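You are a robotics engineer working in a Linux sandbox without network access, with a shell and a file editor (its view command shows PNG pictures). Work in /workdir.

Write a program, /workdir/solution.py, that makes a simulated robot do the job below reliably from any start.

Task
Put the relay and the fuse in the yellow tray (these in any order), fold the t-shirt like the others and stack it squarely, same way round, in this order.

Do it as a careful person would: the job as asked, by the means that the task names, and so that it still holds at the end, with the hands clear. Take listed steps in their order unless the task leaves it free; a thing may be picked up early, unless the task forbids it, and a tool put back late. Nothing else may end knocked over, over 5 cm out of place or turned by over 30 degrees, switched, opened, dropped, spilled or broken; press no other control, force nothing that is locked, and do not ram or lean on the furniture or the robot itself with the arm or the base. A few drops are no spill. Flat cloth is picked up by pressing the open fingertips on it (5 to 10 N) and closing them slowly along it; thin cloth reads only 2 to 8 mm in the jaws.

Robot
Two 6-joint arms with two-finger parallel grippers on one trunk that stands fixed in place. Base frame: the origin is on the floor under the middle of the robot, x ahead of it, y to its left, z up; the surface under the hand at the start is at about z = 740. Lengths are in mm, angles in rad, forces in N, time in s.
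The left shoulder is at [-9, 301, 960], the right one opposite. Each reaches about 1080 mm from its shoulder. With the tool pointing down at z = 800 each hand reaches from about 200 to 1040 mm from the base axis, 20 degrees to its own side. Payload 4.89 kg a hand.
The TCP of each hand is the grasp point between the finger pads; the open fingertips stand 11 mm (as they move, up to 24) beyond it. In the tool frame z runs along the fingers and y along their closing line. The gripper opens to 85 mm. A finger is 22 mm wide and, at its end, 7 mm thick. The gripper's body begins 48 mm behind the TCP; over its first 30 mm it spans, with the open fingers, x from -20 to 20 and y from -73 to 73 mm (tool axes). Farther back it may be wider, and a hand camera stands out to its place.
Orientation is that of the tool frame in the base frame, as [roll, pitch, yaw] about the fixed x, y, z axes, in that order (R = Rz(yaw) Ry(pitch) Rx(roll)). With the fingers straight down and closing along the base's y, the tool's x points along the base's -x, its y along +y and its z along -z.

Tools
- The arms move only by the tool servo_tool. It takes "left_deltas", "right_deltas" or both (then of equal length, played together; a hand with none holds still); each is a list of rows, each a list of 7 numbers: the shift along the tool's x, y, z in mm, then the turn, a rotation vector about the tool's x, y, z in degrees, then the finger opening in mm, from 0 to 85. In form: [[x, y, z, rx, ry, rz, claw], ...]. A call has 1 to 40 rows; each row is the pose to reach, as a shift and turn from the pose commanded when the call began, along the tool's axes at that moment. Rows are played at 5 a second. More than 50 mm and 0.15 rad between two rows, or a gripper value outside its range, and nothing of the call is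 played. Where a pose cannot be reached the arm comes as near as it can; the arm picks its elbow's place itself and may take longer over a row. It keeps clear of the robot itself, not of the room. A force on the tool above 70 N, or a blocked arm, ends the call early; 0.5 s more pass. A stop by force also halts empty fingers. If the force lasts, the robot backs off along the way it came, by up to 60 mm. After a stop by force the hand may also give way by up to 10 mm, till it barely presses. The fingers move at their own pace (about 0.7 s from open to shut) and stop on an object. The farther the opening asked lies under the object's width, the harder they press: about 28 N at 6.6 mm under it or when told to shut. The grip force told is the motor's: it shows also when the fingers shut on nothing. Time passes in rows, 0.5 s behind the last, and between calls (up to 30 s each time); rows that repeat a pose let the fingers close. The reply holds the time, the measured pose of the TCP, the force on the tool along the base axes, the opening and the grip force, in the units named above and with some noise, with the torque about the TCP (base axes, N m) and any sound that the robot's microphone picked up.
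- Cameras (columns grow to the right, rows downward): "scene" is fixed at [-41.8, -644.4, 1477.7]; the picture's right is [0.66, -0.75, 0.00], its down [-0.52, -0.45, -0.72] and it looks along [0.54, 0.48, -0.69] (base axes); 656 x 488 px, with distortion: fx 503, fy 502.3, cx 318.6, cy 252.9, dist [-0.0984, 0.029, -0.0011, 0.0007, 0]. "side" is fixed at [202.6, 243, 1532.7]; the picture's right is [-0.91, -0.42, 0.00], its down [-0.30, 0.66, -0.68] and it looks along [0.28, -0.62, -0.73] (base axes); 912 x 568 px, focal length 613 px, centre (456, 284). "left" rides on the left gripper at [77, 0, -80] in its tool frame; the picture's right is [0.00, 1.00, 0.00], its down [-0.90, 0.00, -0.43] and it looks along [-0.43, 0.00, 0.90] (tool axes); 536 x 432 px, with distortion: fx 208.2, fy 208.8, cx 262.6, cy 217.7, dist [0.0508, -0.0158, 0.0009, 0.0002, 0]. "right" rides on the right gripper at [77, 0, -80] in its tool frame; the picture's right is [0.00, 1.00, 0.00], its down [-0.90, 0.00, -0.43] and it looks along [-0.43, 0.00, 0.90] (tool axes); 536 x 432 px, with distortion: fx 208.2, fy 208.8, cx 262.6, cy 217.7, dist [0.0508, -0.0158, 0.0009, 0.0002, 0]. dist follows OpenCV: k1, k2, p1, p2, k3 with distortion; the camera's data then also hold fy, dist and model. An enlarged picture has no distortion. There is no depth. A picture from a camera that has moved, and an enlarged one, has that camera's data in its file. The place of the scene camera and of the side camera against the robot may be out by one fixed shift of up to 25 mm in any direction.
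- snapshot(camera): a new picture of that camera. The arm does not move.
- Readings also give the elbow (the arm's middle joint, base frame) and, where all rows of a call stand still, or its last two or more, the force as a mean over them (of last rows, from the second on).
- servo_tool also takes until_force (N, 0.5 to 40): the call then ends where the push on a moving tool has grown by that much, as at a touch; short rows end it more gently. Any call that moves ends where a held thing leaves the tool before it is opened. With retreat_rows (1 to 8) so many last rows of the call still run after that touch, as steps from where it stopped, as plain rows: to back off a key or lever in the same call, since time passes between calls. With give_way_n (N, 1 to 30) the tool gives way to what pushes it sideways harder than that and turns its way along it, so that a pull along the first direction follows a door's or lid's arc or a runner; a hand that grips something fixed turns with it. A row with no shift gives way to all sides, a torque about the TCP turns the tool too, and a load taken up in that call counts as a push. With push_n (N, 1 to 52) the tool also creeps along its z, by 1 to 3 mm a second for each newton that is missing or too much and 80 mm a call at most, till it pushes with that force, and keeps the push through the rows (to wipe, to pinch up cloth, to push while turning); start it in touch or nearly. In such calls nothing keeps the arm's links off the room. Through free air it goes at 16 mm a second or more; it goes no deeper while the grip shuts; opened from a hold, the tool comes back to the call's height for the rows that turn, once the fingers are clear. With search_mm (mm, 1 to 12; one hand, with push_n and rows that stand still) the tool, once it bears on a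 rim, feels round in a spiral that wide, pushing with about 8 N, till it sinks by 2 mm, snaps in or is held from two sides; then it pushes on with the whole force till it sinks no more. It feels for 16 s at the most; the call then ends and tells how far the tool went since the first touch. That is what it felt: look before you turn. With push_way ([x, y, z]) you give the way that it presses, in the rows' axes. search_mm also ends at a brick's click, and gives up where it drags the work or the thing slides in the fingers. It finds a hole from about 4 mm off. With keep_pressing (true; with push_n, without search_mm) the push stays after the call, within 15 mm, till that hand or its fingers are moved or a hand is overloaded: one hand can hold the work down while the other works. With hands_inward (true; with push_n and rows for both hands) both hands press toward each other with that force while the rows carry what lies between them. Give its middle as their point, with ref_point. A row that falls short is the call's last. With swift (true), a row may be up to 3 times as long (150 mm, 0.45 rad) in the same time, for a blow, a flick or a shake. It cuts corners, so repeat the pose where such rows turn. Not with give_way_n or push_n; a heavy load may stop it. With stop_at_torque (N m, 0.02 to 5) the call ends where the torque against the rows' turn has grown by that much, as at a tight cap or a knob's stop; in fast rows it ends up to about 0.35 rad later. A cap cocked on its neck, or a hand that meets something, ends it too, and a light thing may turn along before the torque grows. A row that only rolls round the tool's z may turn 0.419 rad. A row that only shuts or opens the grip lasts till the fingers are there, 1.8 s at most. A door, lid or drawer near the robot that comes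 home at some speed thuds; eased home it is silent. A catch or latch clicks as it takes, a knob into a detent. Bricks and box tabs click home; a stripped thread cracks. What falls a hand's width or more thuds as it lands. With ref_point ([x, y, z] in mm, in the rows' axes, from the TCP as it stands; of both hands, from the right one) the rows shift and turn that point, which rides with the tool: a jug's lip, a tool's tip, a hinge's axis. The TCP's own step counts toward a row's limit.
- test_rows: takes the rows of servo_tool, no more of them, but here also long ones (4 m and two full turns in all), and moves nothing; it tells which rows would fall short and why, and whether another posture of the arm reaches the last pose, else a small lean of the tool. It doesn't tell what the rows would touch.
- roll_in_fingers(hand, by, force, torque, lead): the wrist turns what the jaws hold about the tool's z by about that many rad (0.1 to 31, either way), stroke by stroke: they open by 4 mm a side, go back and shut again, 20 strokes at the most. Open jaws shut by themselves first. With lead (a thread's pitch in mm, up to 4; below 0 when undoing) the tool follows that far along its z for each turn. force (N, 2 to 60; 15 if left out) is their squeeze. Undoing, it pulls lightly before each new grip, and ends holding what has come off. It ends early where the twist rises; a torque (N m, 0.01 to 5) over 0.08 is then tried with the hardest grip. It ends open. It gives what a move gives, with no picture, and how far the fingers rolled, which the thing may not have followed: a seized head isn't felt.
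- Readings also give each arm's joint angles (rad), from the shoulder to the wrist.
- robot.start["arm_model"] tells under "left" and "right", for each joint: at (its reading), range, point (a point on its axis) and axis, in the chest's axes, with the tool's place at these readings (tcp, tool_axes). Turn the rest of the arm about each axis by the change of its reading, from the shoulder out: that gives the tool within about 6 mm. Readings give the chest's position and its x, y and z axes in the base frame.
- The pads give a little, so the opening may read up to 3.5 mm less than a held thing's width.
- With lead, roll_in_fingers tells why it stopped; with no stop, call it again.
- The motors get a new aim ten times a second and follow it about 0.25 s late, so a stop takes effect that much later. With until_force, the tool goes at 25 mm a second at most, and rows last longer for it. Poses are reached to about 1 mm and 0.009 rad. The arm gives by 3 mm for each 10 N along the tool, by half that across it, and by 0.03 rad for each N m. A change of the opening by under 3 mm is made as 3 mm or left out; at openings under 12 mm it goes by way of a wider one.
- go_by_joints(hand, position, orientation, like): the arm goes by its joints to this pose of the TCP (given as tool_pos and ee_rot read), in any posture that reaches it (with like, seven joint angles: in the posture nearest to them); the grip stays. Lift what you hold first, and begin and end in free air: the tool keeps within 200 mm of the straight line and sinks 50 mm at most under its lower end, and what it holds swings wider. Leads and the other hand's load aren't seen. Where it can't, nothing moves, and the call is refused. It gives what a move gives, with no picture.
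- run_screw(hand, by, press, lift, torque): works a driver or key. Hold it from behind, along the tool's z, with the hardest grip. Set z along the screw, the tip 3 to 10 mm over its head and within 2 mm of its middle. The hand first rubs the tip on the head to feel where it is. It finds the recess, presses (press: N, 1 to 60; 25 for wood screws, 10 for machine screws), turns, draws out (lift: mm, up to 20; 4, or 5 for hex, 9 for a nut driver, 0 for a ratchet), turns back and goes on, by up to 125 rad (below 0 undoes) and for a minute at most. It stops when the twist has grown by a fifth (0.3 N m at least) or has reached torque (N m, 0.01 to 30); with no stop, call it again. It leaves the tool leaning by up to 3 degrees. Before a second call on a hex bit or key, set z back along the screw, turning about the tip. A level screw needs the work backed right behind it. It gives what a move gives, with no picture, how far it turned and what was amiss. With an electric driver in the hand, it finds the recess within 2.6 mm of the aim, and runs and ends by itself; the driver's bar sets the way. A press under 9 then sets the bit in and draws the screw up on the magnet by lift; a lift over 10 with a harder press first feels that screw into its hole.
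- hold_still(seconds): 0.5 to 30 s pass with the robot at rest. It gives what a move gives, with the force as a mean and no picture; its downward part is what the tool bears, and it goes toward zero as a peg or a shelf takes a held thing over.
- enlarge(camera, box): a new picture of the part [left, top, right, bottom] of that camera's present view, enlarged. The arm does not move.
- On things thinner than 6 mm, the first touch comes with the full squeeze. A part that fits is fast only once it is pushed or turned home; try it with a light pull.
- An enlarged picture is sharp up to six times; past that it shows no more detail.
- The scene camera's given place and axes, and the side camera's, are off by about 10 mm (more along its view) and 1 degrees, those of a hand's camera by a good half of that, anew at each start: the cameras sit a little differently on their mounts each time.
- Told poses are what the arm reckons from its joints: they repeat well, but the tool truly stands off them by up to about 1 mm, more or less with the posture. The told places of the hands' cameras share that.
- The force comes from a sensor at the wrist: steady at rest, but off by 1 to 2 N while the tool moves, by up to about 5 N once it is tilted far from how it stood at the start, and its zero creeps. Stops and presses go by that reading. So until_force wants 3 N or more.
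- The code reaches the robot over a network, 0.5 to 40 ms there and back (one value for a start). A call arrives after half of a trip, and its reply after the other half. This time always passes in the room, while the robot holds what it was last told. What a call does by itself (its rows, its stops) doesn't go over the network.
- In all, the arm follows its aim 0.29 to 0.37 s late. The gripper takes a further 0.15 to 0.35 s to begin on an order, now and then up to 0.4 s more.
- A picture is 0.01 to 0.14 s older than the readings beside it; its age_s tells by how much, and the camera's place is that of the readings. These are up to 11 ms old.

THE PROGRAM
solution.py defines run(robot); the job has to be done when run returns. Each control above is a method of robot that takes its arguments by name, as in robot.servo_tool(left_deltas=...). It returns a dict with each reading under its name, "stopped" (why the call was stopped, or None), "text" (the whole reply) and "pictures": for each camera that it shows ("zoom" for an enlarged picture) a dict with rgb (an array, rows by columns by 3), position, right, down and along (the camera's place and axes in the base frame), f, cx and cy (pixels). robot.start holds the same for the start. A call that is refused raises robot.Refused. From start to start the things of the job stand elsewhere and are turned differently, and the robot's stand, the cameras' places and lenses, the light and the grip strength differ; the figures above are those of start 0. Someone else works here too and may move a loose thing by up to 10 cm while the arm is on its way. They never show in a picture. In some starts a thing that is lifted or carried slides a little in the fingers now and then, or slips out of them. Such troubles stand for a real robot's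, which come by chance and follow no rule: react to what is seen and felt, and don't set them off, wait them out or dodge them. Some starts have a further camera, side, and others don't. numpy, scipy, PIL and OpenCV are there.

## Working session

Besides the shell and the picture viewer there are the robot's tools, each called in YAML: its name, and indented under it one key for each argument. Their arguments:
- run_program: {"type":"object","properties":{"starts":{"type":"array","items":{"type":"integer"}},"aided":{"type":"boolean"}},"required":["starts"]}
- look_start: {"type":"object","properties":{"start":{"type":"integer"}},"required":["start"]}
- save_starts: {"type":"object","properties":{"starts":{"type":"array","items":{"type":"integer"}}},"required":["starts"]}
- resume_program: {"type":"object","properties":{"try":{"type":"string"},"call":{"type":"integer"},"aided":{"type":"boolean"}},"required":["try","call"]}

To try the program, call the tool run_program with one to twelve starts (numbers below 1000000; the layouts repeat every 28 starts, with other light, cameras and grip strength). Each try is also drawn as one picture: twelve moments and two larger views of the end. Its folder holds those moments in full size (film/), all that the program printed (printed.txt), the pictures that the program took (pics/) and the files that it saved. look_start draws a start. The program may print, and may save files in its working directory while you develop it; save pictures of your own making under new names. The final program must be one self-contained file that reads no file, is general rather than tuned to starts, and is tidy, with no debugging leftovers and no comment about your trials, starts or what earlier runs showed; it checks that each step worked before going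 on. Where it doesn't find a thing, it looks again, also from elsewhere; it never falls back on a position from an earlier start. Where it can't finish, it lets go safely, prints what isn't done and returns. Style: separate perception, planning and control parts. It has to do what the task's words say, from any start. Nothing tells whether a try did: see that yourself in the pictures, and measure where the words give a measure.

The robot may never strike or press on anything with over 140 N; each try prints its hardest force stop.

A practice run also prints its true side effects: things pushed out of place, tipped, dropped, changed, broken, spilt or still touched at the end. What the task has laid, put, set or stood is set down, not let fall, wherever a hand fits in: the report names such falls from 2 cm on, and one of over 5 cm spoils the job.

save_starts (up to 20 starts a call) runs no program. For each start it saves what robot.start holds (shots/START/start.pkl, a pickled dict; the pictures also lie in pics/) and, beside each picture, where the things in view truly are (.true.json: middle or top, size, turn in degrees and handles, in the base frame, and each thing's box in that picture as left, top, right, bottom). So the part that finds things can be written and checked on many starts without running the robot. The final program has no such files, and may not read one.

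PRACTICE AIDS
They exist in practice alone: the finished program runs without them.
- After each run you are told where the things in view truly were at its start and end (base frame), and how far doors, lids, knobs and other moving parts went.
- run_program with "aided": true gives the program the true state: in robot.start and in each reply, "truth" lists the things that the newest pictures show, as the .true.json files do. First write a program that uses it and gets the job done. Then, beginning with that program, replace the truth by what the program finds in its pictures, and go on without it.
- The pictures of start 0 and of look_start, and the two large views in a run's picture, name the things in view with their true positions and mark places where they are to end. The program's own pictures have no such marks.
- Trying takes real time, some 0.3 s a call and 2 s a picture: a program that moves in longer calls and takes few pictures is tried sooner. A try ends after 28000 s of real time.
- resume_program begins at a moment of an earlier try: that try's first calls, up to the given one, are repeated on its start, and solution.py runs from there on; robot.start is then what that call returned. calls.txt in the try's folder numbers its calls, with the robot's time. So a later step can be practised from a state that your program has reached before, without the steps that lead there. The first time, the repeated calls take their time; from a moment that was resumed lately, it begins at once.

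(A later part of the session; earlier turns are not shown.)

```bash
cd /workdir && cat src/a_head.py src/b2_cloth.py src/d2_plan.py src/e_ctl.py
```

```text
"""Puts the relay and the fuse in the tray, then folds the T-shirt and stacks it on the pile."""
import itertools
from collections import namedtuple
from contextlib import suppress

import cv2
import numpy as np
from scipy import ndimage
from scipy.optimize import minimize
from scipy.spatial.transform import Rotation

# Lengths are in mm, angles in degrees, forces in N, all in the base frame.
TABLE = 740.0
PILE_TOP = TABLE + 39
PACKET = (372.0, 286.0)
HANDS = ('left', 'right')
SIDE = {'left': 1, 'right': -1}
OTHER = {'left': 'right', 'right': 'left'}
UP = np.array([0.0, 0.0, 1.0])
norm = np.linalg.norm


class Trouble(Exception):
    """A step did not work out."""


def vec(*values):
    return np.array(values, float)


def unit(v):
    return v / np.maximum(norm(v, axis=-1, keepdims=True), 1e-9)


def way(angle):
    """Level unit vector at an angle from the x axis."""
    return vec(np.cos(np.radians(angle)), np.sin(np.radians(angle)))


def angle_of(v):
    return np.degrees(np.arctan2(v[..., 1], v[..., 0]))


def wrap(angle, period=360.0):
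    return (angle + period / 2) % period - period / 2


def across(v):
    """A level vector turned a quarter turn to the left."""
    return vec(-v[1], v[0])


def at(xy, z):
    return vec(xy[0], xy[1], z)



# ======================================================================================
# Perception: the loose shirt
# ======================================================================================
# A place on the flat shirt is (distance down from the top of the collar, distance from the middle).
LENGTH, HALF_WIDTH = 660.0, 238.0
SLEEVE = np.array([(285.0, 250), (297, 286), (171, 371), (60, 215)])


def neckline(depth, half=85.0, count=9):
    b = np.linspace(half, -half, count)
    return np.c_[depth * (1 - (b / half) ** 2) ** 0.65, b]


COLLAR = np.vstack([SLEEVE[-1:], neckline(22), SLEEVE[-1:] * (1, -1)])


class Sheet(Chart):
    """Where the loose shirt lies on the mat, seen from above. What the pile hides is unknown."""

    def __init__(self, views, mat, pile, level=TABLE + 5):
        half = vec(mat.length, mat.width) / 2 + 30
        super().__init__(mat.centre - half, mat.centre + half, 3.0)
        cloth, bare = np.zeros((2,) + self.xy.shape[:2], bool)
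        for view in views:
            kind, clear = view.kinds(self.xy, level), mat.outside(self.xy) < 8
            for z in (TABLE, TABLE + 20, PILE_TOP) if pile else ():
                share = (z - level) / (view.position[2] - level)
                clear &= pile.outside(self.xy + share * (view.position[:2] - self.xy)) > 17
            cloth |= clear & (kind == CLOTH)
            bare |= clear & np.isin(kind, (MAT, YELLOW))
        parts = blobs(grown(grown(cloth & ~bare, -2), 2), 300)
        if not parts:
            raise Trouble('the shirt is not to be seen')
        self.mask = ndimage.binary_fill_holes(parts[0])
        self.points = self.xy[self.mask]
        self.area = len(self.points) * self.step ** 2
        self.field = cv2.GaussianBlur(self.mask.astype('f4') - (bare & ~self.mask), (0, 0), 1.7)

    def tip(self, reach, depth=42.0):
        """A spot just inside the cloth where a measure (one value for each point) is greatest, and the way in."""
        end = self.points[np.argmax(reach)]
        inward = unit(self.points[norm(self.points - end, axis=1) < depth].mean(0) - end)
        return end + depth / 2 * inward, inward

    def edge(self, xy, direction, reach=330.0):
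        """Where a line from a point first meets the cloth."""
        line = xy + np.outer(np.arange(0, reach, 1.5), direction)
        inside = self.read(self.mask.astype('f4'), line, cv2.INTER_LINEAR) > 0.5
        if not inside.any():
            raise Trouble('the shirt does not lie where it was laid')
        return line[np.argmax(inside)]

    def agreement(self, chain, frames):
        """How well a piece of outline follows the cloth's edge, for each frame (x, y, angle); 1 is best."""
        points, normals = (a @ (1, 1j) for a in along_outline(chain, 12.0, closed=False))
        origins, turns = (frames[:, :2] @ (1, 1j))[:, None], np.exp(1j * np.radians(frames[:, 2:]))
        inner, outer = (origins + turns * (points + s * normals) for s in (-8, 8))
        inner, outer = (self.read(self.field, np.stack([z.real, z.imag], -1), cv2.INTER_LINEAR) for z in (inner, outer))
        return (inner - outer).sum(1) / (0.6 + 0.7 * (abs(inner) + abs(outer) > 0.3) * 2).sum(1)


def find_collar(sheet):
    """Frames in which the shoulders and a sleeve fit the cloth's edge, as (fit, frame), best first."""
    def fit(frames):
        sleeves = [sheet.agreement(chain, frames) for chain in (SLEEVE, SLEEVE[::-1] * (1, -1))]
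        return 0.45 * sheet.agreement(COLLAR, frames) + 0.25 * sheet.agreement(COLLAR[1:-1], frames) \
            + 0.3 * np.max(sleeves, 0)

    border = sheet.outline(sheet.mask)[::3]
    tries = np.vstack([np.c_[border - 22 * way(a), np.full(len(border), a)] for a in np.arange(0.0, 360, 6)])
    tries, found = tries[np.argsort(-fit(tries))], []
    while len(found) < 3 and len(tries):
        best = polish(lambda p: -fit(p[None])[0], tries[0], vec(8, 8, 3))
        found.append((fit(best[None])[0], Patch(best[:2], best[2], 0, 0)))
        tries = tries[norm(tries[:, :2] - tries[0, :2], axis=1) > 70]
    return sorted(found, key=lambda f: -f[0])


def neckline_strength(view, frame):
    """How clearly a line runs across the cloth where the front's neckline would be."""
    offsets = np.arange(-30.0, 45.0, 1.5)
    curve = neckline(85, count=41)[6:-6]
    normals = unit(np.gradient(curve, axis=0)) @ np.array([[0, 1], [-1, 0]])
    best = 0.0
    for shift in (-12, -6, 0, 6, 12):
        local = curve[:, None] + (0, shift) + offsets[:, None] * normals[:, None]
        xy = frame.centre + local @ np.array([way(frame.angle), way(frame.angle + 90)])
        shade = np.log(sample(view.rgb[..., 1], *view.project(xy, TABLE + 4)) + 5)
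        ridge = ndimage.gaussian_filter1d(shade, 4.0, axis=1) - ndimage.gaussian_filter1d(shade, 1.0, axis=1)
        best = max(best, np.percentile(ndimage.maximum_filter1d(ridge, 3, axis=1), 30, axis=0)[8:-8].max())
    return best


def refit_collar(sheet, frame):
    """The frame near a given one that fits the shoulders, the near sleeve and the near side best, and that fit."""
    flank = np.array([(340.0, HALF_WIDTH), (295, HALF_WIDTH)])

    def fit(p):
        return sum(w * sheet.agreement(chain, p[None])[0] for w, chain in (
            (0.5, COLLAR), (0.25, COLLAR[1:-1]), (0.1, SLEEVE), (0.15, flank)))

    tries = [np.r_[frame.point(a, b), frame.angle + turn] for a in (-24, -12, 0, 12, 24) for b in (-24, -12, 0, 12, 24) for turn in (-5, 0, 5)]
    best = polish(lambda p: -fit(p), max(tries, key=fit), vec(6, 6, 2))
    return fit(best), Patch(best[:2], best[2], 0, 0)


def lengths(sheet, frame, sides):
    """How far the cloth reaches from the collar, along lines at these distances from the middle."""
    return vec(*(frame.local(sheet.edge(frame.point(LENGTH + 90, b), -way(frame.angle), 650))[0] for b in sides))


def widths(sheet, frame, a):
    """Where the cloth's near and far edges lie, so far down from the collar."""
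    return vec(*(frame.local(sheet.edge(frame.point(a, 380 * s), -s * way(frame.angle + 90), 380))[1] for s in (1, -1)))


def overhangs(sheet, pile):
    """How far cloth stands out over each of the pile's edges: collar end, left, other end, right."""
    local = pile.local(sheet.points)
    local = local[pile.outside(sheet.points) < 200]
    return np.r_[local.max(0), -local.min(0)] - np.tile(PACKET, 2) / 2


# ======================================================================================
# Planning: handling the shirt
# ======================================================================================
HANG = TABLE + 810
TIP = 24.0
SWAYS = np.array([(0.0, 0.0)] + [lean * way(a) for lean, step in ((10, 60), (21, 36), (33, 30)) for a in range(0, 360, step)])
# A line of cloth that two hands hold: its middle, its direction, the fingertips' height and their lean.
Bar = namedtuple('Bar', 'middle angle z lean', defaults=[(0.0, 0.0)])


def pinch_pose(arm, xy, closing, gap, floor, wall, prefer=None):
    """The most upright pose with both open fingertips on a spot, closing along an angle if the arm can."""
    wanted = nearest_yaw(arm, xy, closing, -35.0 * arm.side if prefer is None else prefer)
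    options = [(yaw, lean) for yaw in np.linspace(wanted, arm.heading(xy), 7) for lean in range(-38, 39, 2)]
    poses = np.array([pose(xy - fingertip(gap) * way(lean)[1] * way(yaw),
                           floor + 2 + vec(fingertip(gap), 11) @ abs(way(lean)), yaw, gap, lean * way(yaw))
                      for yaw, lean in options])
    length, (room, links) = arm.stretch(poses[:, :3], poses[:, LEAN]), arm.shape(poses)
    good = (length < arm.FARTHEST - 6) & (length > arm.NEAREST + 3) & (room > 0) & (wall_room(links, wall) > 0)
    cost = np.where(good, [abs(lean) + 0.35 * abs(yaw - wanted) for yaw, lean in options], np.inf)
    return poses[np.argmin(cost)] if good.any() else None


def tip_offset(lean):
    """From the TCP to the tips of the shut fingers."""
    tilt = np.radians(norm(lean, axis=-1, keepdims=True))
    return TIP * np.concatenate([unit(lean) * np.sin(tilt), -np.cos(tilt)], -1)


def bar_of(held):
    """The line from the first hand's fingertips to the second's, and its length."""
    a, b = (p[:3] + tip_offset(p[LEAN]) for p in held.values())
    return Bar((a + b)[:2] / 2, angle_of(b - a), (a + b)[2] / 2), norm((b - a)[:2])


def carried(arms, held, course, wall):
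    """Waypoints by which two hands take the line between them along a course, leaning to keep clear of each other."""
    start, length = bar_of(held)
    legs, last = {h: [] for h in held}, {h: np.zeros(2) for h in held}
    for bar in course:
        poses, costs, links = [], [], []
        for (hand, p), end in zip(held.items(), (-0.5, 0.5)):
            tips = pose(bar.middle + end * length * way(bar.angle), bar.z + TIP, p[YAW] + wrap(bar.angle - start.angle), 0, bar.lean)
            tried = arms[hand].leaned(tips + np.pad(SWAYS, ((0, 0), (4, 1))))
            tried[:, :3] -= tip_offset(tried[:, LEAN]) + TIP * UP
            room, shape = own_room(arms[hand], tried, wall)
            poses.append(tried)
            links.append(shape)
            costs.append(4 * np.maximum(0, 12 - room) + norm(tried[:, LEAN] - bar.lean, axis=1) + 0.6 * norm(SWAYS - last[hand], axis=1))
        cost = np.add.outer(*costs)
        for count in (1, 400):
            i, j = np.unravel_index(np.argsort(cost, None)[:count], cost.shape)
            squeeze = np.maximum(0, 45 - link_distance(links[0][i], links[1][j]))
            if not squeeze.any():
                break
        best = np.argmin(cost[i, j] + 3 * squeeze)
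        for hand, tried, k in zip(held, poses, (i[best], j[best])):
            legs[hand].append(tried[k])
            last[hand] = SWAYS[k]
    return legs


def lifted(start, top):
    """The course from a line on the table up to one in the air: straight up at first, then over."""
    turn, rise = wrap(top.angle - start.angle), top.z - start.z
    return [Bar(start.middle + k * (top.middle - start.middle), start.angle + k * turn, start.z + rise * h)
            for k, h in ((0, 0.1), (0.05, 0.4), (0.3, 0.75), (0.65, 0.97), (1, 1))]


def draped(end, ahead, profile, tilt):
    """The course that lays down what hangs from a line; the profile is (distance before the end, height above it)."""
    last = len(profile) - 1
    return [Bar(end.middle - before * ahead, end.angle, end.z + height, -tilt * ahead * max(0, 1 - (last - i) / 2))
            for i, (before, height) in enumerate(profile)]


class Lane:
    """The free part of the mat between the tray and the pile, and how the arms reach it."""

    def __init__(self, arms, near, wall, tray, pile):
        self.arms, self.near, self.wall, self.tray, self.pile = arms, near, wall, tray, pile
        self.left, self.right = tray.corners()[:, 1].min(), pile.corners()[:, 1].max() + 10

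    def middle(self, right_room, left_room):
        """The y nearest to the robot's middle that leaves so much room to the pile and to the tray."""
        return min(max(-70.0, self.right + right_room), self.left - left_room)

    def floor(self, xy):
        return PILE_TOP if self.pile.outside(xy) < 70 else TABLE

    def pinch(self, hand, xy, closing, gap, floor=TABLE, prefer=None):
        return pinch_pose(self.arms[hand], xy, closing, gap, floor, self.wall, prefer)

    def reach(self, ys, z, lean):
        """The least and the greatest x at which the hands reach their y's at a height, leaning so far at most."""
        xs = np.arange(150.0, self.wall - 55, 10)
        good = np.ones(len(xs), bool)
        for hand, y in ys.items():
            arm = self.arms[hand]
            poses = np.array([pose((x, y), z, 0, 0) for x in xs])
            poses[:, YAW] = arm.heading(poses)
            poses = arm.leaned(poses)
            good &= (arm.shape(poses)[0] > 5) & (norm(poses[:, LEAN], axis=1) <= lean)
        if not good.any():
            raise Trouble('the hands do not both reach the free part of the mat')
        run = xs[blobs(good[None], 1)[0][0]]
        return run[0], run[-1]

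    def within_reach(self, bar, length):
        """A line along y, moved along x as far as the hands need it."""
        ys = {h: bar.middle[1] + SIDE[h] * length / 2 for h in HANDS}
        return bar._replace(middle=vec(np.clip(bar.middle[0], *self.reach(ys, bar.z + TIP, 60)), bar.middle[1]))

    def hold(self, points, closing, gap, floor, plan):
        """How two hands best pinch two spots and take them along the course that a plan makes of their line."""
        options = []
        for order in (HANDS, HANDS[::-1]):
            choices = [[self.pinch(h, xy, closing, gap, floor, prefer) for prefer in (-88, 88)] for h, xy in zip(order, points)]
            for pair in itertools.product(*([p for p in c if p is not None] for c in choices)):
                held = dict(zip(order, pair))
                if spare_room(self.arms, {h: p[None] for h, p in held.items()}, self.wall) < -12:
                    continue
                legs = carried(self.arms, held, plan(*bar_of(held)), self.wall)
                paths = densify(self.arms, {h: [shifted(p, 100), p] + legs[h] for h, p in held.items()}, 45.0)
                room = spare_room(self.arms, paths, self.wall)
                effort = sum(norm(p[-1, LEAN]) + norm(held[h][LEAN]) + abs(p[:, YAW] - self.arms[h].heading(p)).max() / 12
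                             for h, p in paths.items())
                options.append((3 * min(room, 30) - effort, room, held))
        return max(options, key=lambda o: o[0], default=(-np.inf, -np.inf, None))

    def trail(self, hand):
        """Where the low end of the shirt comes down from a hand, and where that hand goes to draw it out."""
        arm, other = self.arms[hand], self.arms[OTHER[hand]]
        spots = Chart((self.near + 95, self.right + 50), (self.near + 480, self.left - 50), 25.0).xy.reshape(-1, 2)
        aloft = arm.shape(arm.leaned(np.array([pose(xy, HANG, arm.heading(xy), 0) for xy in spots])))[0]
        taken = norm(spots - other.base[:2], axis=1)
        options = []
        for turn in range(-40, 81, 20):
            ends = spots + 330 * way(arm.side * (90 + turn))
            line = np.linspace(spots, ends, 5)
            free = np.min([self.tray.outside(line).min(0) - 110, self.pile.outside(line).min(0) - 60,
                           line[3, :, 0] - self.near - 80, self.wall - 170 - ends[:, 0], 4 * (aloft - 2),
                           taken - 400, 900 - taken, norm(ends - arm.base[:2], axis=1) - 330], 0)
            score = np.minimum(free, 30) - abs(turn) / 4 - norm((spots + ends) / 2 - (560, -60), axis=1) / 25
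            options.append((score.max(), spots[np.argmax(score)], ends[np.argmax(score)]))
        return max(options, key=lambda o: o[0])[1:]

    def side_course(self, start, length, sense, room):
        """Hangs the shirt from one side and lays it flat, away from the robot (sense 1) or toward it (-1)."""
        y = self.middle(355, 352) + 315 - length / 2
        ys = {h: y + SIDE[h] * length / 2 for h in HANDS}
        low, high = self.reach(ys, TABLE + 35, 30)
        if sense > 0:
            ends = np.arange(self.near + 395, min(self.wall - 90, np.clip(890, self.near + 396, max(830, self.near + 460))), 10)
            free = room(np.stack(np.meshgrid(ends, y + np.linspace(-380, 280, 15)), -1)).min(0) > 15
            x = min(high, ends[max(0, np.logical_and.accumulate(free).sum() - 1)])
        else:
            x = max(low, self.near + 25)
        profile = [(575, 565), (430, 400), (300, 265), (160, 125), (62, 42), (0, 0)]
        course = [self.within_reach(bar, length) for bar in draped(Bar(vec(x, y), 90.0, TABLE + 12), vec(sense, 0), profile, 0)]
        return lifted(start, course[0]) + course[1:]

    def tuck_course(self, start, short):
        """Lifts the flat shirt by a line across it and lays it down over its hem, which points toward the tray."""
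        y = min(self.left - 42, 160) - short
        profile = V.get('tuck', [(345, 315), (270, 235), (170, 135), (70, 45), (0, 0)])
        course = draped(Bar(vec(start.middle[0], y), 0.0, TABLE + 16), vec(0, 1), profile, 20)
        return lifted(start, course[0]) + course[1:]

    def stack_course(self, start, offset):
        """Hangs the shirt from a side fold and lays it on the pile there and back, so that both sides go under."""
        pile = self.pile
        end = Bar(pile.point(offset, V.get('edge', -128)), pile.angle + 180, PILE_TOP + 26)
        profile = V.get('stack', [(40, 520), (55, 470), (270, 262), (165, 150), (100, 75), (45, 28), (0, 0)])
        course = draped(end, -way(pile.angle + 90), profile, V.get('tilt', 30))
        return lifted(start, course[0]) + course[1:]

    def stack_strain(self, centres, angles):
        """How hard it is for the hands to lay the shirt on a pile at these poses."""
        frames = np.exp(1j * angles)
        left, right = (complex(*self.arms[h].base[:2]) for h in HANDS)
        far = np.maximum(abs(centres + frames * (-160 + 142j) - left), abs(centres + frames * (-160 - 128j) - left) + 15)
        near = abs(centres + frames * (95 - 128j) - right)
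        crossed = abs(centres + frames * (-160 - 128j) - right)
        overhang = self.near - centres.real + abs(frames.real) * PACKET[0] / 2 + abs(frames.imag) * PACKET[1] / 2
        askew = abs(wrap(np.degrees(angles) + 85))
        return sum(weight * np.maximum(0, excess) for weight, excess in (
            (0.4, far - 930), (2, far - 1015), (1, 370 - near), (0.4, 430 - crossed), (2, 340 - crossed),
            (0.35, overhang), (2.5, askew - 15)))


# ======================================================================================
# Control: hands and eyes
# ======================================================================================
class Hands:
    """Moves both hands and keeps track of where they were told to be."""

    def __init__(self, robot):
        self.robot, self.reading = robot, robot.start
        self.arms = {h: Arm(h, robot.start) for h in HANDS}
        self.pose = {h: self.measured(h, min(85.0, robot.start[h + '_finger_gap'])) for h in HANDS}
        self.mounts, self.wall = {h: [] for h in HANDS}, np.inf
        self.first_views = [self.view_of(h, robot.start['pictures'][h]) for h in HANDS]

    def measured(self, hand, gap):
        axes = Rotation.from_euler('xyz', self.reading[hand + '_ee_rot']).as_matrix()
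        return self.arms[hand].pose_of(vec(*self.reading[hand + '_tool_pos']), axes, gap)

    def gap(self, hand):
        return self.reading[hand + '_finger_gap']

    def force(self, hand):
        return vec(*self.reading[hand + '_contact_force'])

    def play(self, rows, **options):
        """Plays poses at five a second. Returns why the robot stopped early, or None."""
        count = len(next(iter(rows.values())))
        for first in range(0, count, 40):
            arguments, swift = dict(options), False
            for hand, poses in rows.items():
                poses = np.vstack([self.pose[hand], poses[first:first + 40]])
                axes = tool_axes(poses)
                turns = Rotation.from_matrix(axes[0].T @ axes)
                swift |= norm(np.diff(poses[:, :3], axis=0), axis=1).max() > 49
                swift |= (turns[:-1].inv() * turns[1:]).magnitude().max() > 0.147
                arguments[hand + '_deltas'] = np.c_[(poses[1:, :3] - poses[0, :3]) @ axes[0],
                                                    turns[1:].as_rotvec(degrees=True), poses[1:, GAP]].tolist()
            if swift:
                arguments['swift'] = True
            try:
                self.reading = self.robot.servo_tool(**arguments)
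            except self.robot.Refused as refusal:
                return str(refusal)
            why = self.reading['stopped'] or ('out of reach' if 'out of reach' in self.reading['text'] else None)
            for hand, poses in rows.items():
                goal = poses[first:first + 40][-1]
                gap = goal[GAP] if not why or self.pose[hand][GAP] == goal[GAP] else np.clip(self.gap(hand), 0, 85)
                seen = self.measured(hand, gap)
                self.pose[hand] = seen if why or norm(seen[:3] - goal[:3]) > 15 else goal.copy()
            if why:
                return why
        return None

    def run(self, *stages):
        """Plays stages of rows as one move; a hand that a stage leaves out holds still in it."""
        last = dict(self.pose)
        rows = {h: [] for stage in stages for h in stage}
        for stage in stages:
            count = len(next(iter(stage.values())))
            for hand in rows:
                rows[hand] += list(stage.get(hand, [last[hand]] * count))
                last[hand] = rows[hand][-1]
        why = self.play({h: np.array(r) for h, r in rows.items()})
        if why:
            raise Trouble('a move was cut short: %s' % why)

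    def room(self, goals, start=None):
        start = start or self.pose
        dense = densify(self.arms, {h: [start[h]] + list(goals.get(h, [])) for h in HANDS}, 30.0)
        return spare_room(self.arms, {h: p[1:] if len(p) > 1 else p for h, p in dense.items()}, self.wall)

    def move(self, *legs, speed=650.0):
        """Moves through waypoints. A leg is a dict of them by hand, or such a dict and its own speed."""
        start, stages = dict(self.pose), []
        for leg in legs:
            goals, pace = leg if isinstance(leg, tuple) else (leg, speed)
            if self.room(goals, start) < -12:
                raise Trouble('the arms have no room for a move')
            stages.append(timed(densify(self.arms, {h: [start[h]] + list(w) for h, w in goals.items()}), pace))
            start.update({h: rows[-1] for h, rows in stages[-1].items()})
        self.run(*stages)

    def grip(self, hands, gap):
        self.run({h: [shifted(self.pose[h], 0.1 * k, gap) for k in range(1, 7)] for h in hands})

    def touch_down(self, hand, depth, force):
        """Lowers a hand slowly till it bears on something. Tells whether it did."""
        rows = [shifted(self.pose[hand], -dz) for dz in np.arange(2.5, depth + 1, 2.5)]
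        return self.play({hand: np.array(rows)}, until_force=force) is not None

    def wait(self, seconds):
        self.reading = self.robot.hold_still(seconds=seconds)

    def view_of(self, hand, picture):
        if len(self.mounts[hand]) < 5 and self.gap(hand) > 84.5 and 'dist' in picture:
            error = View(picture).mount_error()
            self.mounts[hand] += [] if error is None else [error]
        return View(picture, np.median(self.mounts[hand] or [np.zeros(4)], 0))

    def look(self, hand):
        return self.view_of(hand, self.robot.snapshot(camera=hand)['pictures'][hand])

    def look_closely(self, hand, view, corners, z):
        """An enlarged picture of the part of a hand's present view that holds these points."""
        u, v = view.project(corners, z)
        rows, columns = view.kind.shape
        box = np.clip([u.min(), v.min(), u.max(), v.max()], 0, [columns, rows] * 2).astype(int)
        if min(box[2:] - box[:2]) < 20:
            return view
        return self.view_of(hand, self.robot.enlarge(camera=hand, box=box.tolist())['pictures']['zoom'])
```

```bash
cd /workdir && cat src/f_job.py src/z0.py src/z_lanes.py src/z1.py
```

```text
# ======================================================================================
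# Control: the job
# ======================================================================================
class Bench:
    """What is known of the work place, and the looking that it takes."""

    def __init__(self, hands):
        self.hands, self.arms = hands, hands.arms
        self.mat = self.tray = self.pile = self.floor = None

    @property
    def near(self):
        return self.mat.centre[0] - self.mat.length / 2

    def parked(self, hand, farther=0.0):
        y = SIDE[hand] * (max(420, SIDE[hand] * self.mat.centre[1] + 520) + farther)
        return pose((430, y), 1200, 0, self.hands.pose[hand][GAP])

    def travel(self, goals, height=900.0, then=()):
        """Takes hands up and over to their goals; an idle hand that is in the way steps aside."""
        hands, best = self.hands, None
        raised = {h: shifted(p, max(0, height - p[2])) for h, p in hands.pose.items()}
        paths = {h: [raised[h]] + list(w) for h, w in goals.items()}
        plans = [[paths]]
        for farther in (0.0, 280.0):
            both = {h: [raised[h], self.parked(h, farther)] for h in HANDS if h not in goals and raised[h][GAP] > 20 and self.mat}
            both.update(paths)
            plans += [[both]] + [[{h: w} for h, w in order] for order in itertools.permutations(both.items())]
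        for hand, other in itertools.permutations(HANDS):
            if raised[hand][GAP] > 20 and self.mat:
                low = shifted(self.parked(hand), raised[hand][2] - 1200)
                for way_out in ([shifted(raised[hand], xy=low[:2])], [raised[hand], low]):
                    plans.append([{hand: way_out + [self.parked(hand)]}] + [{h: w} for h, w in (
                        (other, paths.get(other)), (hand, goals.get(hand))) if w])
        for plan in plans:
            start, room = dict(hands.pose), np.inf
            for leg in plan:
                room = min(room, hands.room(leg, start))
                start.update({h: w[-1] for h, w in leg.items()})
            if best is None or room > best[0] + 5:
                best = room, plan
            if room > 15:
                break
        hands.move(*best[1], *then)

    def survey(self, spread=0.0):
        """Pictures of the whole mat from both hands."""
        spots = {h: self.mat.centre + vec(-30, SIDE[h] * (300 + spread)) for h in HANDS}
        self.travel({h: [lookout(self.arms[h], vec(xy[0], np.clip(xy[1], *sorted((-50 * SIDE[h], 900 * SIDE[h])))), 660)]
                     for h, xy in spots.items()})
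        return [self.hands.look(h) for h in HANDS]

    def explore(self):
        """Finds the mat and the tray."""
        views = self.hands.first_views
        for lean in (0.0, -15.0, 15.0):
            self.hands.move({h: [pose(p[:2], 1260, 0, 85, (lean, 0))] for h, p in self.hands.pose.items()})
            views = views + [self.hands.look(h) for h in HANDS]
            self.mat = find_mat(views)
            if self.mat:
                break
        else:
            raise Trouble('the mat is not to be seen')
        for spread in (0.0, 150.0, -100.0):
            views = views + self.survey(spread)
            self.mat = find_mat(views)
            self.tray = find_tray(views[2:], self.mat)
            self.pile = find_pile(views[-2:], self.mat)
            if self.tray and self.pile:
                self.hands.wall = self.mat.centre[0] + self.mat.length / 2 + 10
                return views[-2:]
        raise Trouble('the tray or the pile is not to be seen')

    def overlook(self, points, z, among=HANDS):
        """A picture of these points from above, and the hand that took it."""
        _, goal, hand = max((overlook(self.arms[h], points, z, self.hands.wall) + (h,) for h in among), key=lambda o: o[0])
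        goals, other = {hand: [goal]}, self.hands.pose[OTHER[hand]]
        if norm(other[:2] - points.mean(0)) < 480:
            goals[OTHER[hand]] = [shifted(self.parked(OTHER[hand]), gap=85)]
        self.travel(goals, 880)
        return self.hands.look(hand), hand

    def hand_for(self, *spots):
        """The hand that reaches these spots more easily."""
        return min(HANDS, key=lambda h: max(abs(norm(xy - self.arms[h].base[:2]) - 600) for xy in spots))


class Parts:
    """Puts the small parts in the tray."""
    NAMES = ('relay', 'fuse')

    def __init__(self, bench):
        self.bench, self.hands = bench, bench.hands
        self.seen, self.mistaken = {}, []

    def candidates(self, view, name):
        """What may be a part in a picture; the relay's white label is not the fuse."""
        found = find_parts(view, name, self.bench.mat)
        relays = find_parts(view, 'relay', self.bench.mat)[:1] if name == 'fuse' and found else []
        return [f for f in found if all(norm(f[1].centre - relay.centre) > 22 for _, relay in relays)]

    def note(self, views, names=NAMES):
        """Notes where these pictures show the parts; the clearest sight of each counts."""
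        for name in names:
            found = [(flaw + 0.4 * sum(norm(box.centre - xy) < 40 for xy in self.mistaken), box)
                     for view in views for flaw, box in self.candidates(view, name)]
            flaw, box = min(found, key=lambda f: f[0], default=(np.inf, None))
            self.seen[name] = box if flaw < 0.8 else None

    def stowed(self, name):
        return self.seen[name] is not None and self.bench.tray.outside(self.seen[name].centre) < -8

    def find(self, name):
        """Looks over the mat, then along its edges from outside."""
        bench, mat = self.bench, self.bench.mat
        if self.seen[name] is None:
            self.note(bench.survey(), [name])
        for ahead, left in ((-1, 0.75), (-1, 0.3), (-0.2, 1.05), (-0.3, 0.4), (-1, -0.2), (0.3, 0.6)):
            if self.seen[name] is not None:
                return
            xy = mat.point(ahead * (mat.length / 2 + 20), left * mat.width / 2)
            hand = bench.hand_for(xy)
            with suppress(Trouble):
                bench.travel({hand: [camera_pose(bench.arms[hand], xy, TABLE + 380, bench.arms[hand].heading(xy))]})
                self.note([self.hands.look(hand)], [name])
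        if self.seen[name] is None:
            raise Trouble('the %s is not to be seen' % name)

    def sight(self, hand, name, around):
        """The part in a new picture, and the tray too if that shows."""
        view = self.hands.look(hand)
        self.bench.tray = find_tray([view], self.bench.mat) or self.bench.tray
        found = [box for _, box in self.candidates(view, name) if norm(box.centre - around) < 150]
        self.seen[name] = found[0] if found else None
        if not found:
            self.mistaken.append(around)
            raise Trouble('the %s is no longer where it was' % name)
        return found[0]

    def pick(self, hand, name):
        hands, arm, part = self.hands, self.hands.arms[hand], self.seen[name]
        for _ in range(4):
            eye = 2 * part.centre - self.bench.mat.nearest(part.centre, 40 if name == 'fuse' else 0)
            self.bench.travel({hand: [camera_pose(arm, eye, TABLE + 250, arm.heading(eye))]}, 860)
            part, before = self.sight(hand, name, part.centre), part
            if norm(part.centre - before.centre) > 35:
                continue
            others = [self.bench.tray] + [box for n, box in self.seen.items() if n != name and box is not None]
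            grasp = part_grasp(arm, part, name == 'relay' or part.length > 1.6 * part.width, others)
            hands.move({hand: [shifted(grasp, 62)]})
            if norm(self.sight(hand, name, part.centre).centre - part.centre) < 14:
                break
            part = self.seen[name]
        else:
            raise Trouble('the %s does not stay put' % name)
        hands.move({hand: [grasp]}, speed=140)
        hands.grip([hand], 10)
        if hands.gap(hand) < 14:
            raise Trouble('the %s is not in the fingers' % name)

    def place(self, hand, name):
        hands, arm = self.hands, self.hands.arms[hand]
        low = hands.pose[hand]
        for height in (45, 45, 17):
            tray = self.bench.tray
            slots = [tray.point(s * 0.21 * tray.length, 0) for s in (1, -1)]
            other = next((self.seen[n] for n in self.NAMES if n != name and self.stowed(n)), None)
            slot = max(slots, key=lambda xy: xy[0] if other is None else norm(xy - other.centre))
            goal = pose(slot, low[2] + height, nearest_yaw(arm, slot, tray.angle + 90), low[GAP])
            if height == 17:
                hands.move({hand: [goal]}, speed=120)
            elif norm(goal[:2] - hands.pose[hand][:2]) > 12:
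                self.bench.travel({hand: [goal]}, goal[2] + 14 * (other is not None))
                self.bench.tray = find_tray([hands.look(hand)], self.bench.mat) or tray
            if hands.gap(hand) < 14:
                raise Trouble('the %s slipped out' % name)
        hands.touch_down(hand, 20, 4)
        hands.grip([hand], hands.gap(hand) + 18)
        hands.move({hand: [shifted(hands.pose[hand], 75)]}, speed=250)

    def check(self, hand):
        tray, arm = self.bench.tray, self.hands.arms[hand]
        self.bench.travel({hand: [lookout(arm, tray.centre, 380, arm.heading(tray.centre))]}, 840)
        view, before = self.hands.look(hand), dict(self.seen)
        self.bench.tray = find_tray([view], self.bench.mat) or tray
        self.note([view])
        return before

    def stow_all(self, views):
        self.note(views)
        for _ in range(8):
            name = next((n for n in self.NAMES if not self.stowed(n)), None)
            if name is None:
                return
            self.find(name)
            if self.stowed(name):
                continue
            hand = self.bench.hand_for(self.seen[name].centre, self.bench.tray.centre)
            try:
                self.pick(hand, name)
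                self.place(hand, name)
            except Trouble as trouble:
                print('Trying again: %s.' % trouble)
                self.let_go(hand)
            before = self.check(hand)
            self.seen.update({n: box for n, box in before.items() if n != name and self.seen[n] is None})
        if not all(self.stowed(n) for n in self.NAMES):
            raise Trouble('the relay or the fuse is not in the tray')

    def let_go(self, hand):
        """Sets down whatever the hand still holds and opens it."""
        hands = self.hands
        if hands.pose[hand][GAP] < 20:
            if hands.gap(hand) > 14:
                hands.touch_down(hand, min(95, hands.pose[hand][2] - TABLE - 20), 4)
            hands.grip([hand], min(85, hands.gap(hand) + 25))


class Pile:
    """Slides the pile of folded shirts to where the work needs it, and back."""

    def __init__(self, bench):
        self.bench, self.hands, self.level = bench, bench.hands, PILE_TOP
        views = bench.survey()
        bench.floor = Floor(views, bench.mat)
        bench.pile = find_pile(views, bench.mat, bench.pile) or bench.pile
        view = self.sight()
        self.home = bench.pile = collar_first(view, bench.pile)

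    def sight(self):
        """Finds the pile anew. Returns the picture."""
        bench = self.bench
        for margin in (60, 200, 330):
            box = bench.pile._replace(length=PACKET[0] + margin, width=PACKET[1] + margin)
            view, _ = bench.overlook(box.corners(), self.level, ['right'])
            pile = find_pile([view], bench.mat, bench.pile, self.level)
            if pile:
                moved, bench.pile = norm(pile.centre - box.centre), pile
                if moved < margin / 2 + 15:
                    return view
        raise Trouble('the pile is not to be seen')

    def slide(self, strain, room=None):
        """Pushes the pile as long as that lowers a strain. Returns the strain that is left."""
        bench, hands = self.bench, self.hands
        pushes = Pushes(hands.arms['right'], bench.mat, room or bench.floor)
        self.sight()
        for _ in range(9):
            push = pushes.best(bench.pile, strain)
            if push is None:
                break
            course, expected = pushes.course(bench.pile, *push)
            note('push %s -> %s' % (push, expected))
            try:
                bench.travel({'right': [shifted(course[0], 125)]}, 890, [({'right': course[:1]}, 220)])
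                bench.pile = expected
                hands.move(({'right': course[1:-1]}, 120), ({'right': [course[-1], shifted(course[-1], 110)]}, 260))
            except Trouble as trouble:
                print('Looking at the pile again: %s.' % trouble)
            self.sight()
            note('pile %s' % (bench.pile,), pile=True)
        return strain(np.array([complex(*bench.pile.centre)]), np.radians([bench.pile.angle]))[0]

    def off_home(self, centres, angles):
        return abs(centres - complex(*self.home.centre)) + 3 * abs(wrap(np.degrees(angles) - self.home.angle))

    def clear_lane(self, y):
        """Slides the pile aside till all of it lies to the right of a line."""
        def strain(centres, angles):
            reach = abs(np.sin(angles)) * PACKET[0] / 2 + abs(np.cos(angles)) * PACKET[1] / 2
            return np.maximum(0, centres.imag + reach - y) + 0.1 * self.off_home(centres, angles)

        self.slide(strain)

    def put_back(self):
        self.slide(self.off_home)
        pile = self.bench.pile
        if norm(pile.centre - self.home.centre) > 40 or abs(wrap(pile.angle - self.home.angle)) > 20:
            raise Trouble('the pile is not back in its place')

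KEYS = {0: [560, -25, 1050, 502, -565, 1117], 1: [383, -62, 1113, 480, -558, 1068], 2: [638, 226, 1049, 556, -229, 1064], 3: [506, 244, 1079, 567, -197, 1069], 4: [546, 124, 1056, 604, -276, 1097], 5: [546, 517, 1119, 551, -104, 1058], 6: [530, 181, 1099, 519, -213, 1116], 7: [591, 174, 1121, 672, -291, 1043], 8: [514, 581, 1062, 474, 24, 1105], 9: [597, 214, 1060, 630, -242, 1038], 10: [472, -50, 1111, 432, -557, 1077], 11: [469, -73, 1048, 499, -524, 1020], 12: [648, 323, 1036, 638, -259, 1074], 13: [565, 285, 1021, 539, -152, 1068], 14: [680, 237, 1048, 616, -215, 1035], 15: [635, 132, 1042, 614, -402, 1076], 16: [715, 296, 1018, 625, -314, 1036], 17: [601, 253, 1121, 664, -253, 1064], 18: [626, 283, 1099, 539, -269, 1059], 19: [633, 495, 1062, 548, -119, 1101], 20: [600, 312, 1086, 535, -168, 1107], 21: [510, 232, 1084, 537, -294, 1030], 22: [635, 249, 1089, 545, -132, 1115], 23: [506, 242, 1020, 621, -192, 1054], 24: [652, 241, 1045, 538, -156, 1125], 25: [590, 118, 1108, 652, -378, 1045], 26: [604, 406, 1083, 554, -86, 1082], 27: [573, 194, 1035, 629, -308, 1029]}
LANES = {22: dict(attempts=2, again=[{}]), 19: dict(attempts=2, tilt=45), 26: dict(attempts=2, gap=30), 16: dict(attempts=2, again=[{}]), 14: dict(attempts=2), 18: dict(attempts=2)}


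import time, json, traceback
LOG = open('log.txt', 'a')
def log(*a): print(*a, file=LOG, flush=True)
np.set_printoptions(precision=1, suppress=True, linewidth=200)
V = {}; D = dict(t0=time.time(), k=0, T=None, cap=4300)
class Abort(BaseException): pass
class Spy:
    def __init__(s, r): s.r = r; s.start = r.start; s.Refused = r.Refused; s.n = 0; s.take(r.start)
    def take(s, o):
        for t in o.get('truth') or []:
            if t['name'] == 'orange t-shirt' and 'own_corners' in t: D['T'] = t
        P = sorted([t for t in o.get('truth') or [] if t['name'].startswith('folded')], key=lambda t: -t['centre'][2])
        if P: D['P'] = [(t['centre'][:2], wrap(t['yaw'] + 90)) for t in P]
    def __getattr__(s, k):
        def f(**a):
            if time.time() - D['t0'] > D['cap']: raise Abort()
            o = getattr(s.r, k)(**a); s.n += 1; s.take(o)
            if o.get('stopped'): log('   stop', s.n, o['stopped'][:150])
            if 'out of reach' in o.get('text', ''): log('   short', s.n, o['text'][:400])
            return o
        return f
def overlay(sheet, views, level, lines, marks):
    ims = [sample(v.rgb, *v.project(sheet.xy, level)) for v in views]; im = ims[0]
    if len(views) > 1:
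        k0, k1 = (v.kinds(sheet.xy, level) for v in views)
        use = ((sheet.xy[..., 1] < (views[0].position[1] + views[1].position[1]) / 2) & (k1 != 0)) | (k0 == 0); im[use] = ims[1][use]
    sc = 2; im = cv2.resize(np.clip(im * .88, 0, 255).astype('u1')[::-1, ::-1, ::-1].copy(), None, fx=sc, fy=sc); H, W = sheet.mask.shape
    px = lambda p: np.round((np.c_[W - 1 - (p[:, 1] - sheet.low[1]) / sheet.step, H - 1 - (p[:, 0] - sheet.low[0]) / sheet.step] + .5) * sc - .5).astype('i4')
    for pts, col in lines: cv2.polylines(im, [px(np.array(pts))], False, col, 1, cv2.LINE_AA)
    for m in marks: cv2.circle(im, tuple(int(x) for x in px(np.array([m]))[0]), 4, (0, 255, 0), 1, cv2.LINE_AA)
    if D['T']:
        for i, c in enumerate(D['T']['own_corners'] + [D['T']['neck']]): cv2.putText(im, '0123n'[i], tuple(int(x) for x in px(np.array([c[:2]]))[0] + (-4, 4)), 0, .4, (0, 0, 0), 1)
    return im
def note(text, *cams, sheet=None, marks=(), frame=None, box=None, views=None, level=TABLE + 5, trace=False, pile=False):
    hands = D['hands']; o = hands.reading
    for c in cams:
        if c in hands.robot.start['pictures'] and not D.get('standin'): hands.robot.snapshot(camera=c)
    log(f"[#{hands.robot.n} t={o['clock']:.1f} real={time.time() - D['t0']:.0f}] {text} |".replace('np.float64', '').replace('array', ''), *[f"{h[0].upper()} {' '.join('%.0f' % x for x in hands.pose[h][:6])} F{','.join('%.0f' % x for x in o[h + '_contact_force'])} g{o[h + '_finger_gap']}" for h in HANDS if hands.pose[h][GAP] < 80])
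    if D['T'] and (cams or sheet): log('      ~', *[','.join('%.0f' % x for x in c) for c in D['T']['own_corners'] + [D['T']['neck']]], 'top', round(D['T']['top_z']))
    if pile and 'P' in D: log('      pile truth', D['P'])
    if trace: log(traceback.format_exc()[-900:])
    if sheet is not None:
        lines = [(sheet.outline(sheet.mask), (90, 40, 0))]
        if frame is not None and frame.length == 0: lines.append(([frame.point(*p) for p in np.vstack([SLEEVE, neckline(22), SLEEVE[::-1] * (1, -1)])], (255, 255, 255)))
        elif frame is not None: lines += [([frame.point(0, b), frame.point(660, b)], (255, 255, 255)) for b in (143, -143)]
        if box is not None: lines.append((np.vstack([box.corners()] * 2), (255, 255, 255)))
        im = overlay(sheet, views or sheet.views, level, lines, marks); cv2.putText(im, f'#{hands.robot.n} {text[:40]}', (4, 14), 0, .5, (0, 0, 0), 1); cv2.imwrite(f"n{D['k']:02d}.jpg", im); D['k'] += 1
_init = Sheet.__init__
def _init2(s, views, *a): s.views = views; _init(s, views, *a)
Sheet.__init__ = _init2
def judge_face(view, frame):
    strength = neckline_strength(view, frame); up = strength > .028
    if D['T']:
        c = np.array(D['T']['own_corners'])[:, :2]; r, l = (c[2], c[3]) if D.get('standin') else (c[3], c[2])
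        up = (r - l) @ across(-way(frame.angle)) > 0
        if D.get('standin'): up = (c[3] - c[2]) @ across(-way(frame.angle)) < 0
    log('   face', up, round(float(strength), 4), np.r_[frame.centre, frame.angle].tolist()); return up
_shut, _press, _move = Handling.shut, Handling.press, Hands.move
def shut2(s, *a, **k): note('down'); _shut(s, *a, **k); note('shut')
def move2(s, *legs, **k):
    try: _move(s, *legs, **k)
    except Trouble as t:
        if 'no room' in str(t):
            start = dict(s.pose)
            for leg in legs:
                g = leg[0] if isinstance(leg, tuple) else leg; d = densify(s.arms, {h: [start[h]] + list(g.get(h, [])) for h in HANDS}, 30.); start.update({h: p[-1] for h, p in d.items()})
                sh = {h: s.arms[h].shape(d[h]) for h in HANDS}; ld = link_distance(sh['left'][1], sh['right'][1])
                log('WHY', [(h, sh[h][0].min().round(), d[h][sh[h][0].argmin()].round().tolist(), 'low', ((sh[h][1][:, 2:7, :, 2].min(2) - Arm.RADII[2:7]).min() - TABLE).round(), 'wall', wall_room(sh[h][1], s.wall).min().round()) for h in HANDS], ld.min().round(), [d[h][ld.argmin()].round().tolist() for h in HANDS])
        raise
Handling.shut, Hands.move = shut2, move2
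def setup(robot):
    D['standin'] = 'WORLD' in globals(); robot = Spy(robot); hands = D['hands'] = Hands(robot); b = Bench(hands)
    key = min(KEYS, key=lambda k: norm(vec(*KEYS[k]) - (robot.start['left_tool_pos'] + robot.start['right_tool_pos']))); V.update(LANES.get(key, {})); log('layout', key, V)
    return hands, b
def guarded(f):
    try: f()
    except Abort: log('ABORT')
    except Exception: log(traceback.format_exc())
def shirt_job(b):
    pile = Pile(b); log('home', pile.home)
    try: Shirt(b, pile).fold_and_stack()
    except Trouble as t: log('SHIRT', t)
    pile.put_back(); note('done', pile=True)
def run(robot):
    hands, b = setup(robot)
    def job():
        views = b.explore(); log('mat', b.mat, '\ntray', b.tray, '\npile', b.pile)
        try: V.get('skip') or Parts(b).stow_all(views)
        except Trouble as t: log('PARTS', t)
        note('parts done'); shirt_job(b)
    guarded(job)
def flat(robot):
    hands, b = setup(robot); V['attempts'] = 1; V['again'] = ()
    def job():
        b.explore(); [t['p'].__setitem__(slice(0, 2), WORLD.tray[:2]) for t in WORLD.things.values()]; clear = Pile.clear_lane
        def clear2(s, y):
            clear(s, y); lane = Shirt(b, s).lane; WORLD.c.flat((lane.near + 235, lane.middle(355, 352) + 325), -90, bool(WORLD.calls % 2 or 1)); WORLD.c.set(WORLD.c.x + [0, 0, 12]); WORLD.quiet = 0; hands.wait(1)
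        Pile.clear_lane = clear2; flat0 = Shirt.lies_flat; n = [0]
        def flat2(*a): n[0] += 1; return n[0] > 1 and flat0(*a)
        def stop(*a): raise Abort()
        Shirt.lies_flat = flat2; Shirt.shake_out = stop; shirt_job(b)
    guarded(job)
```

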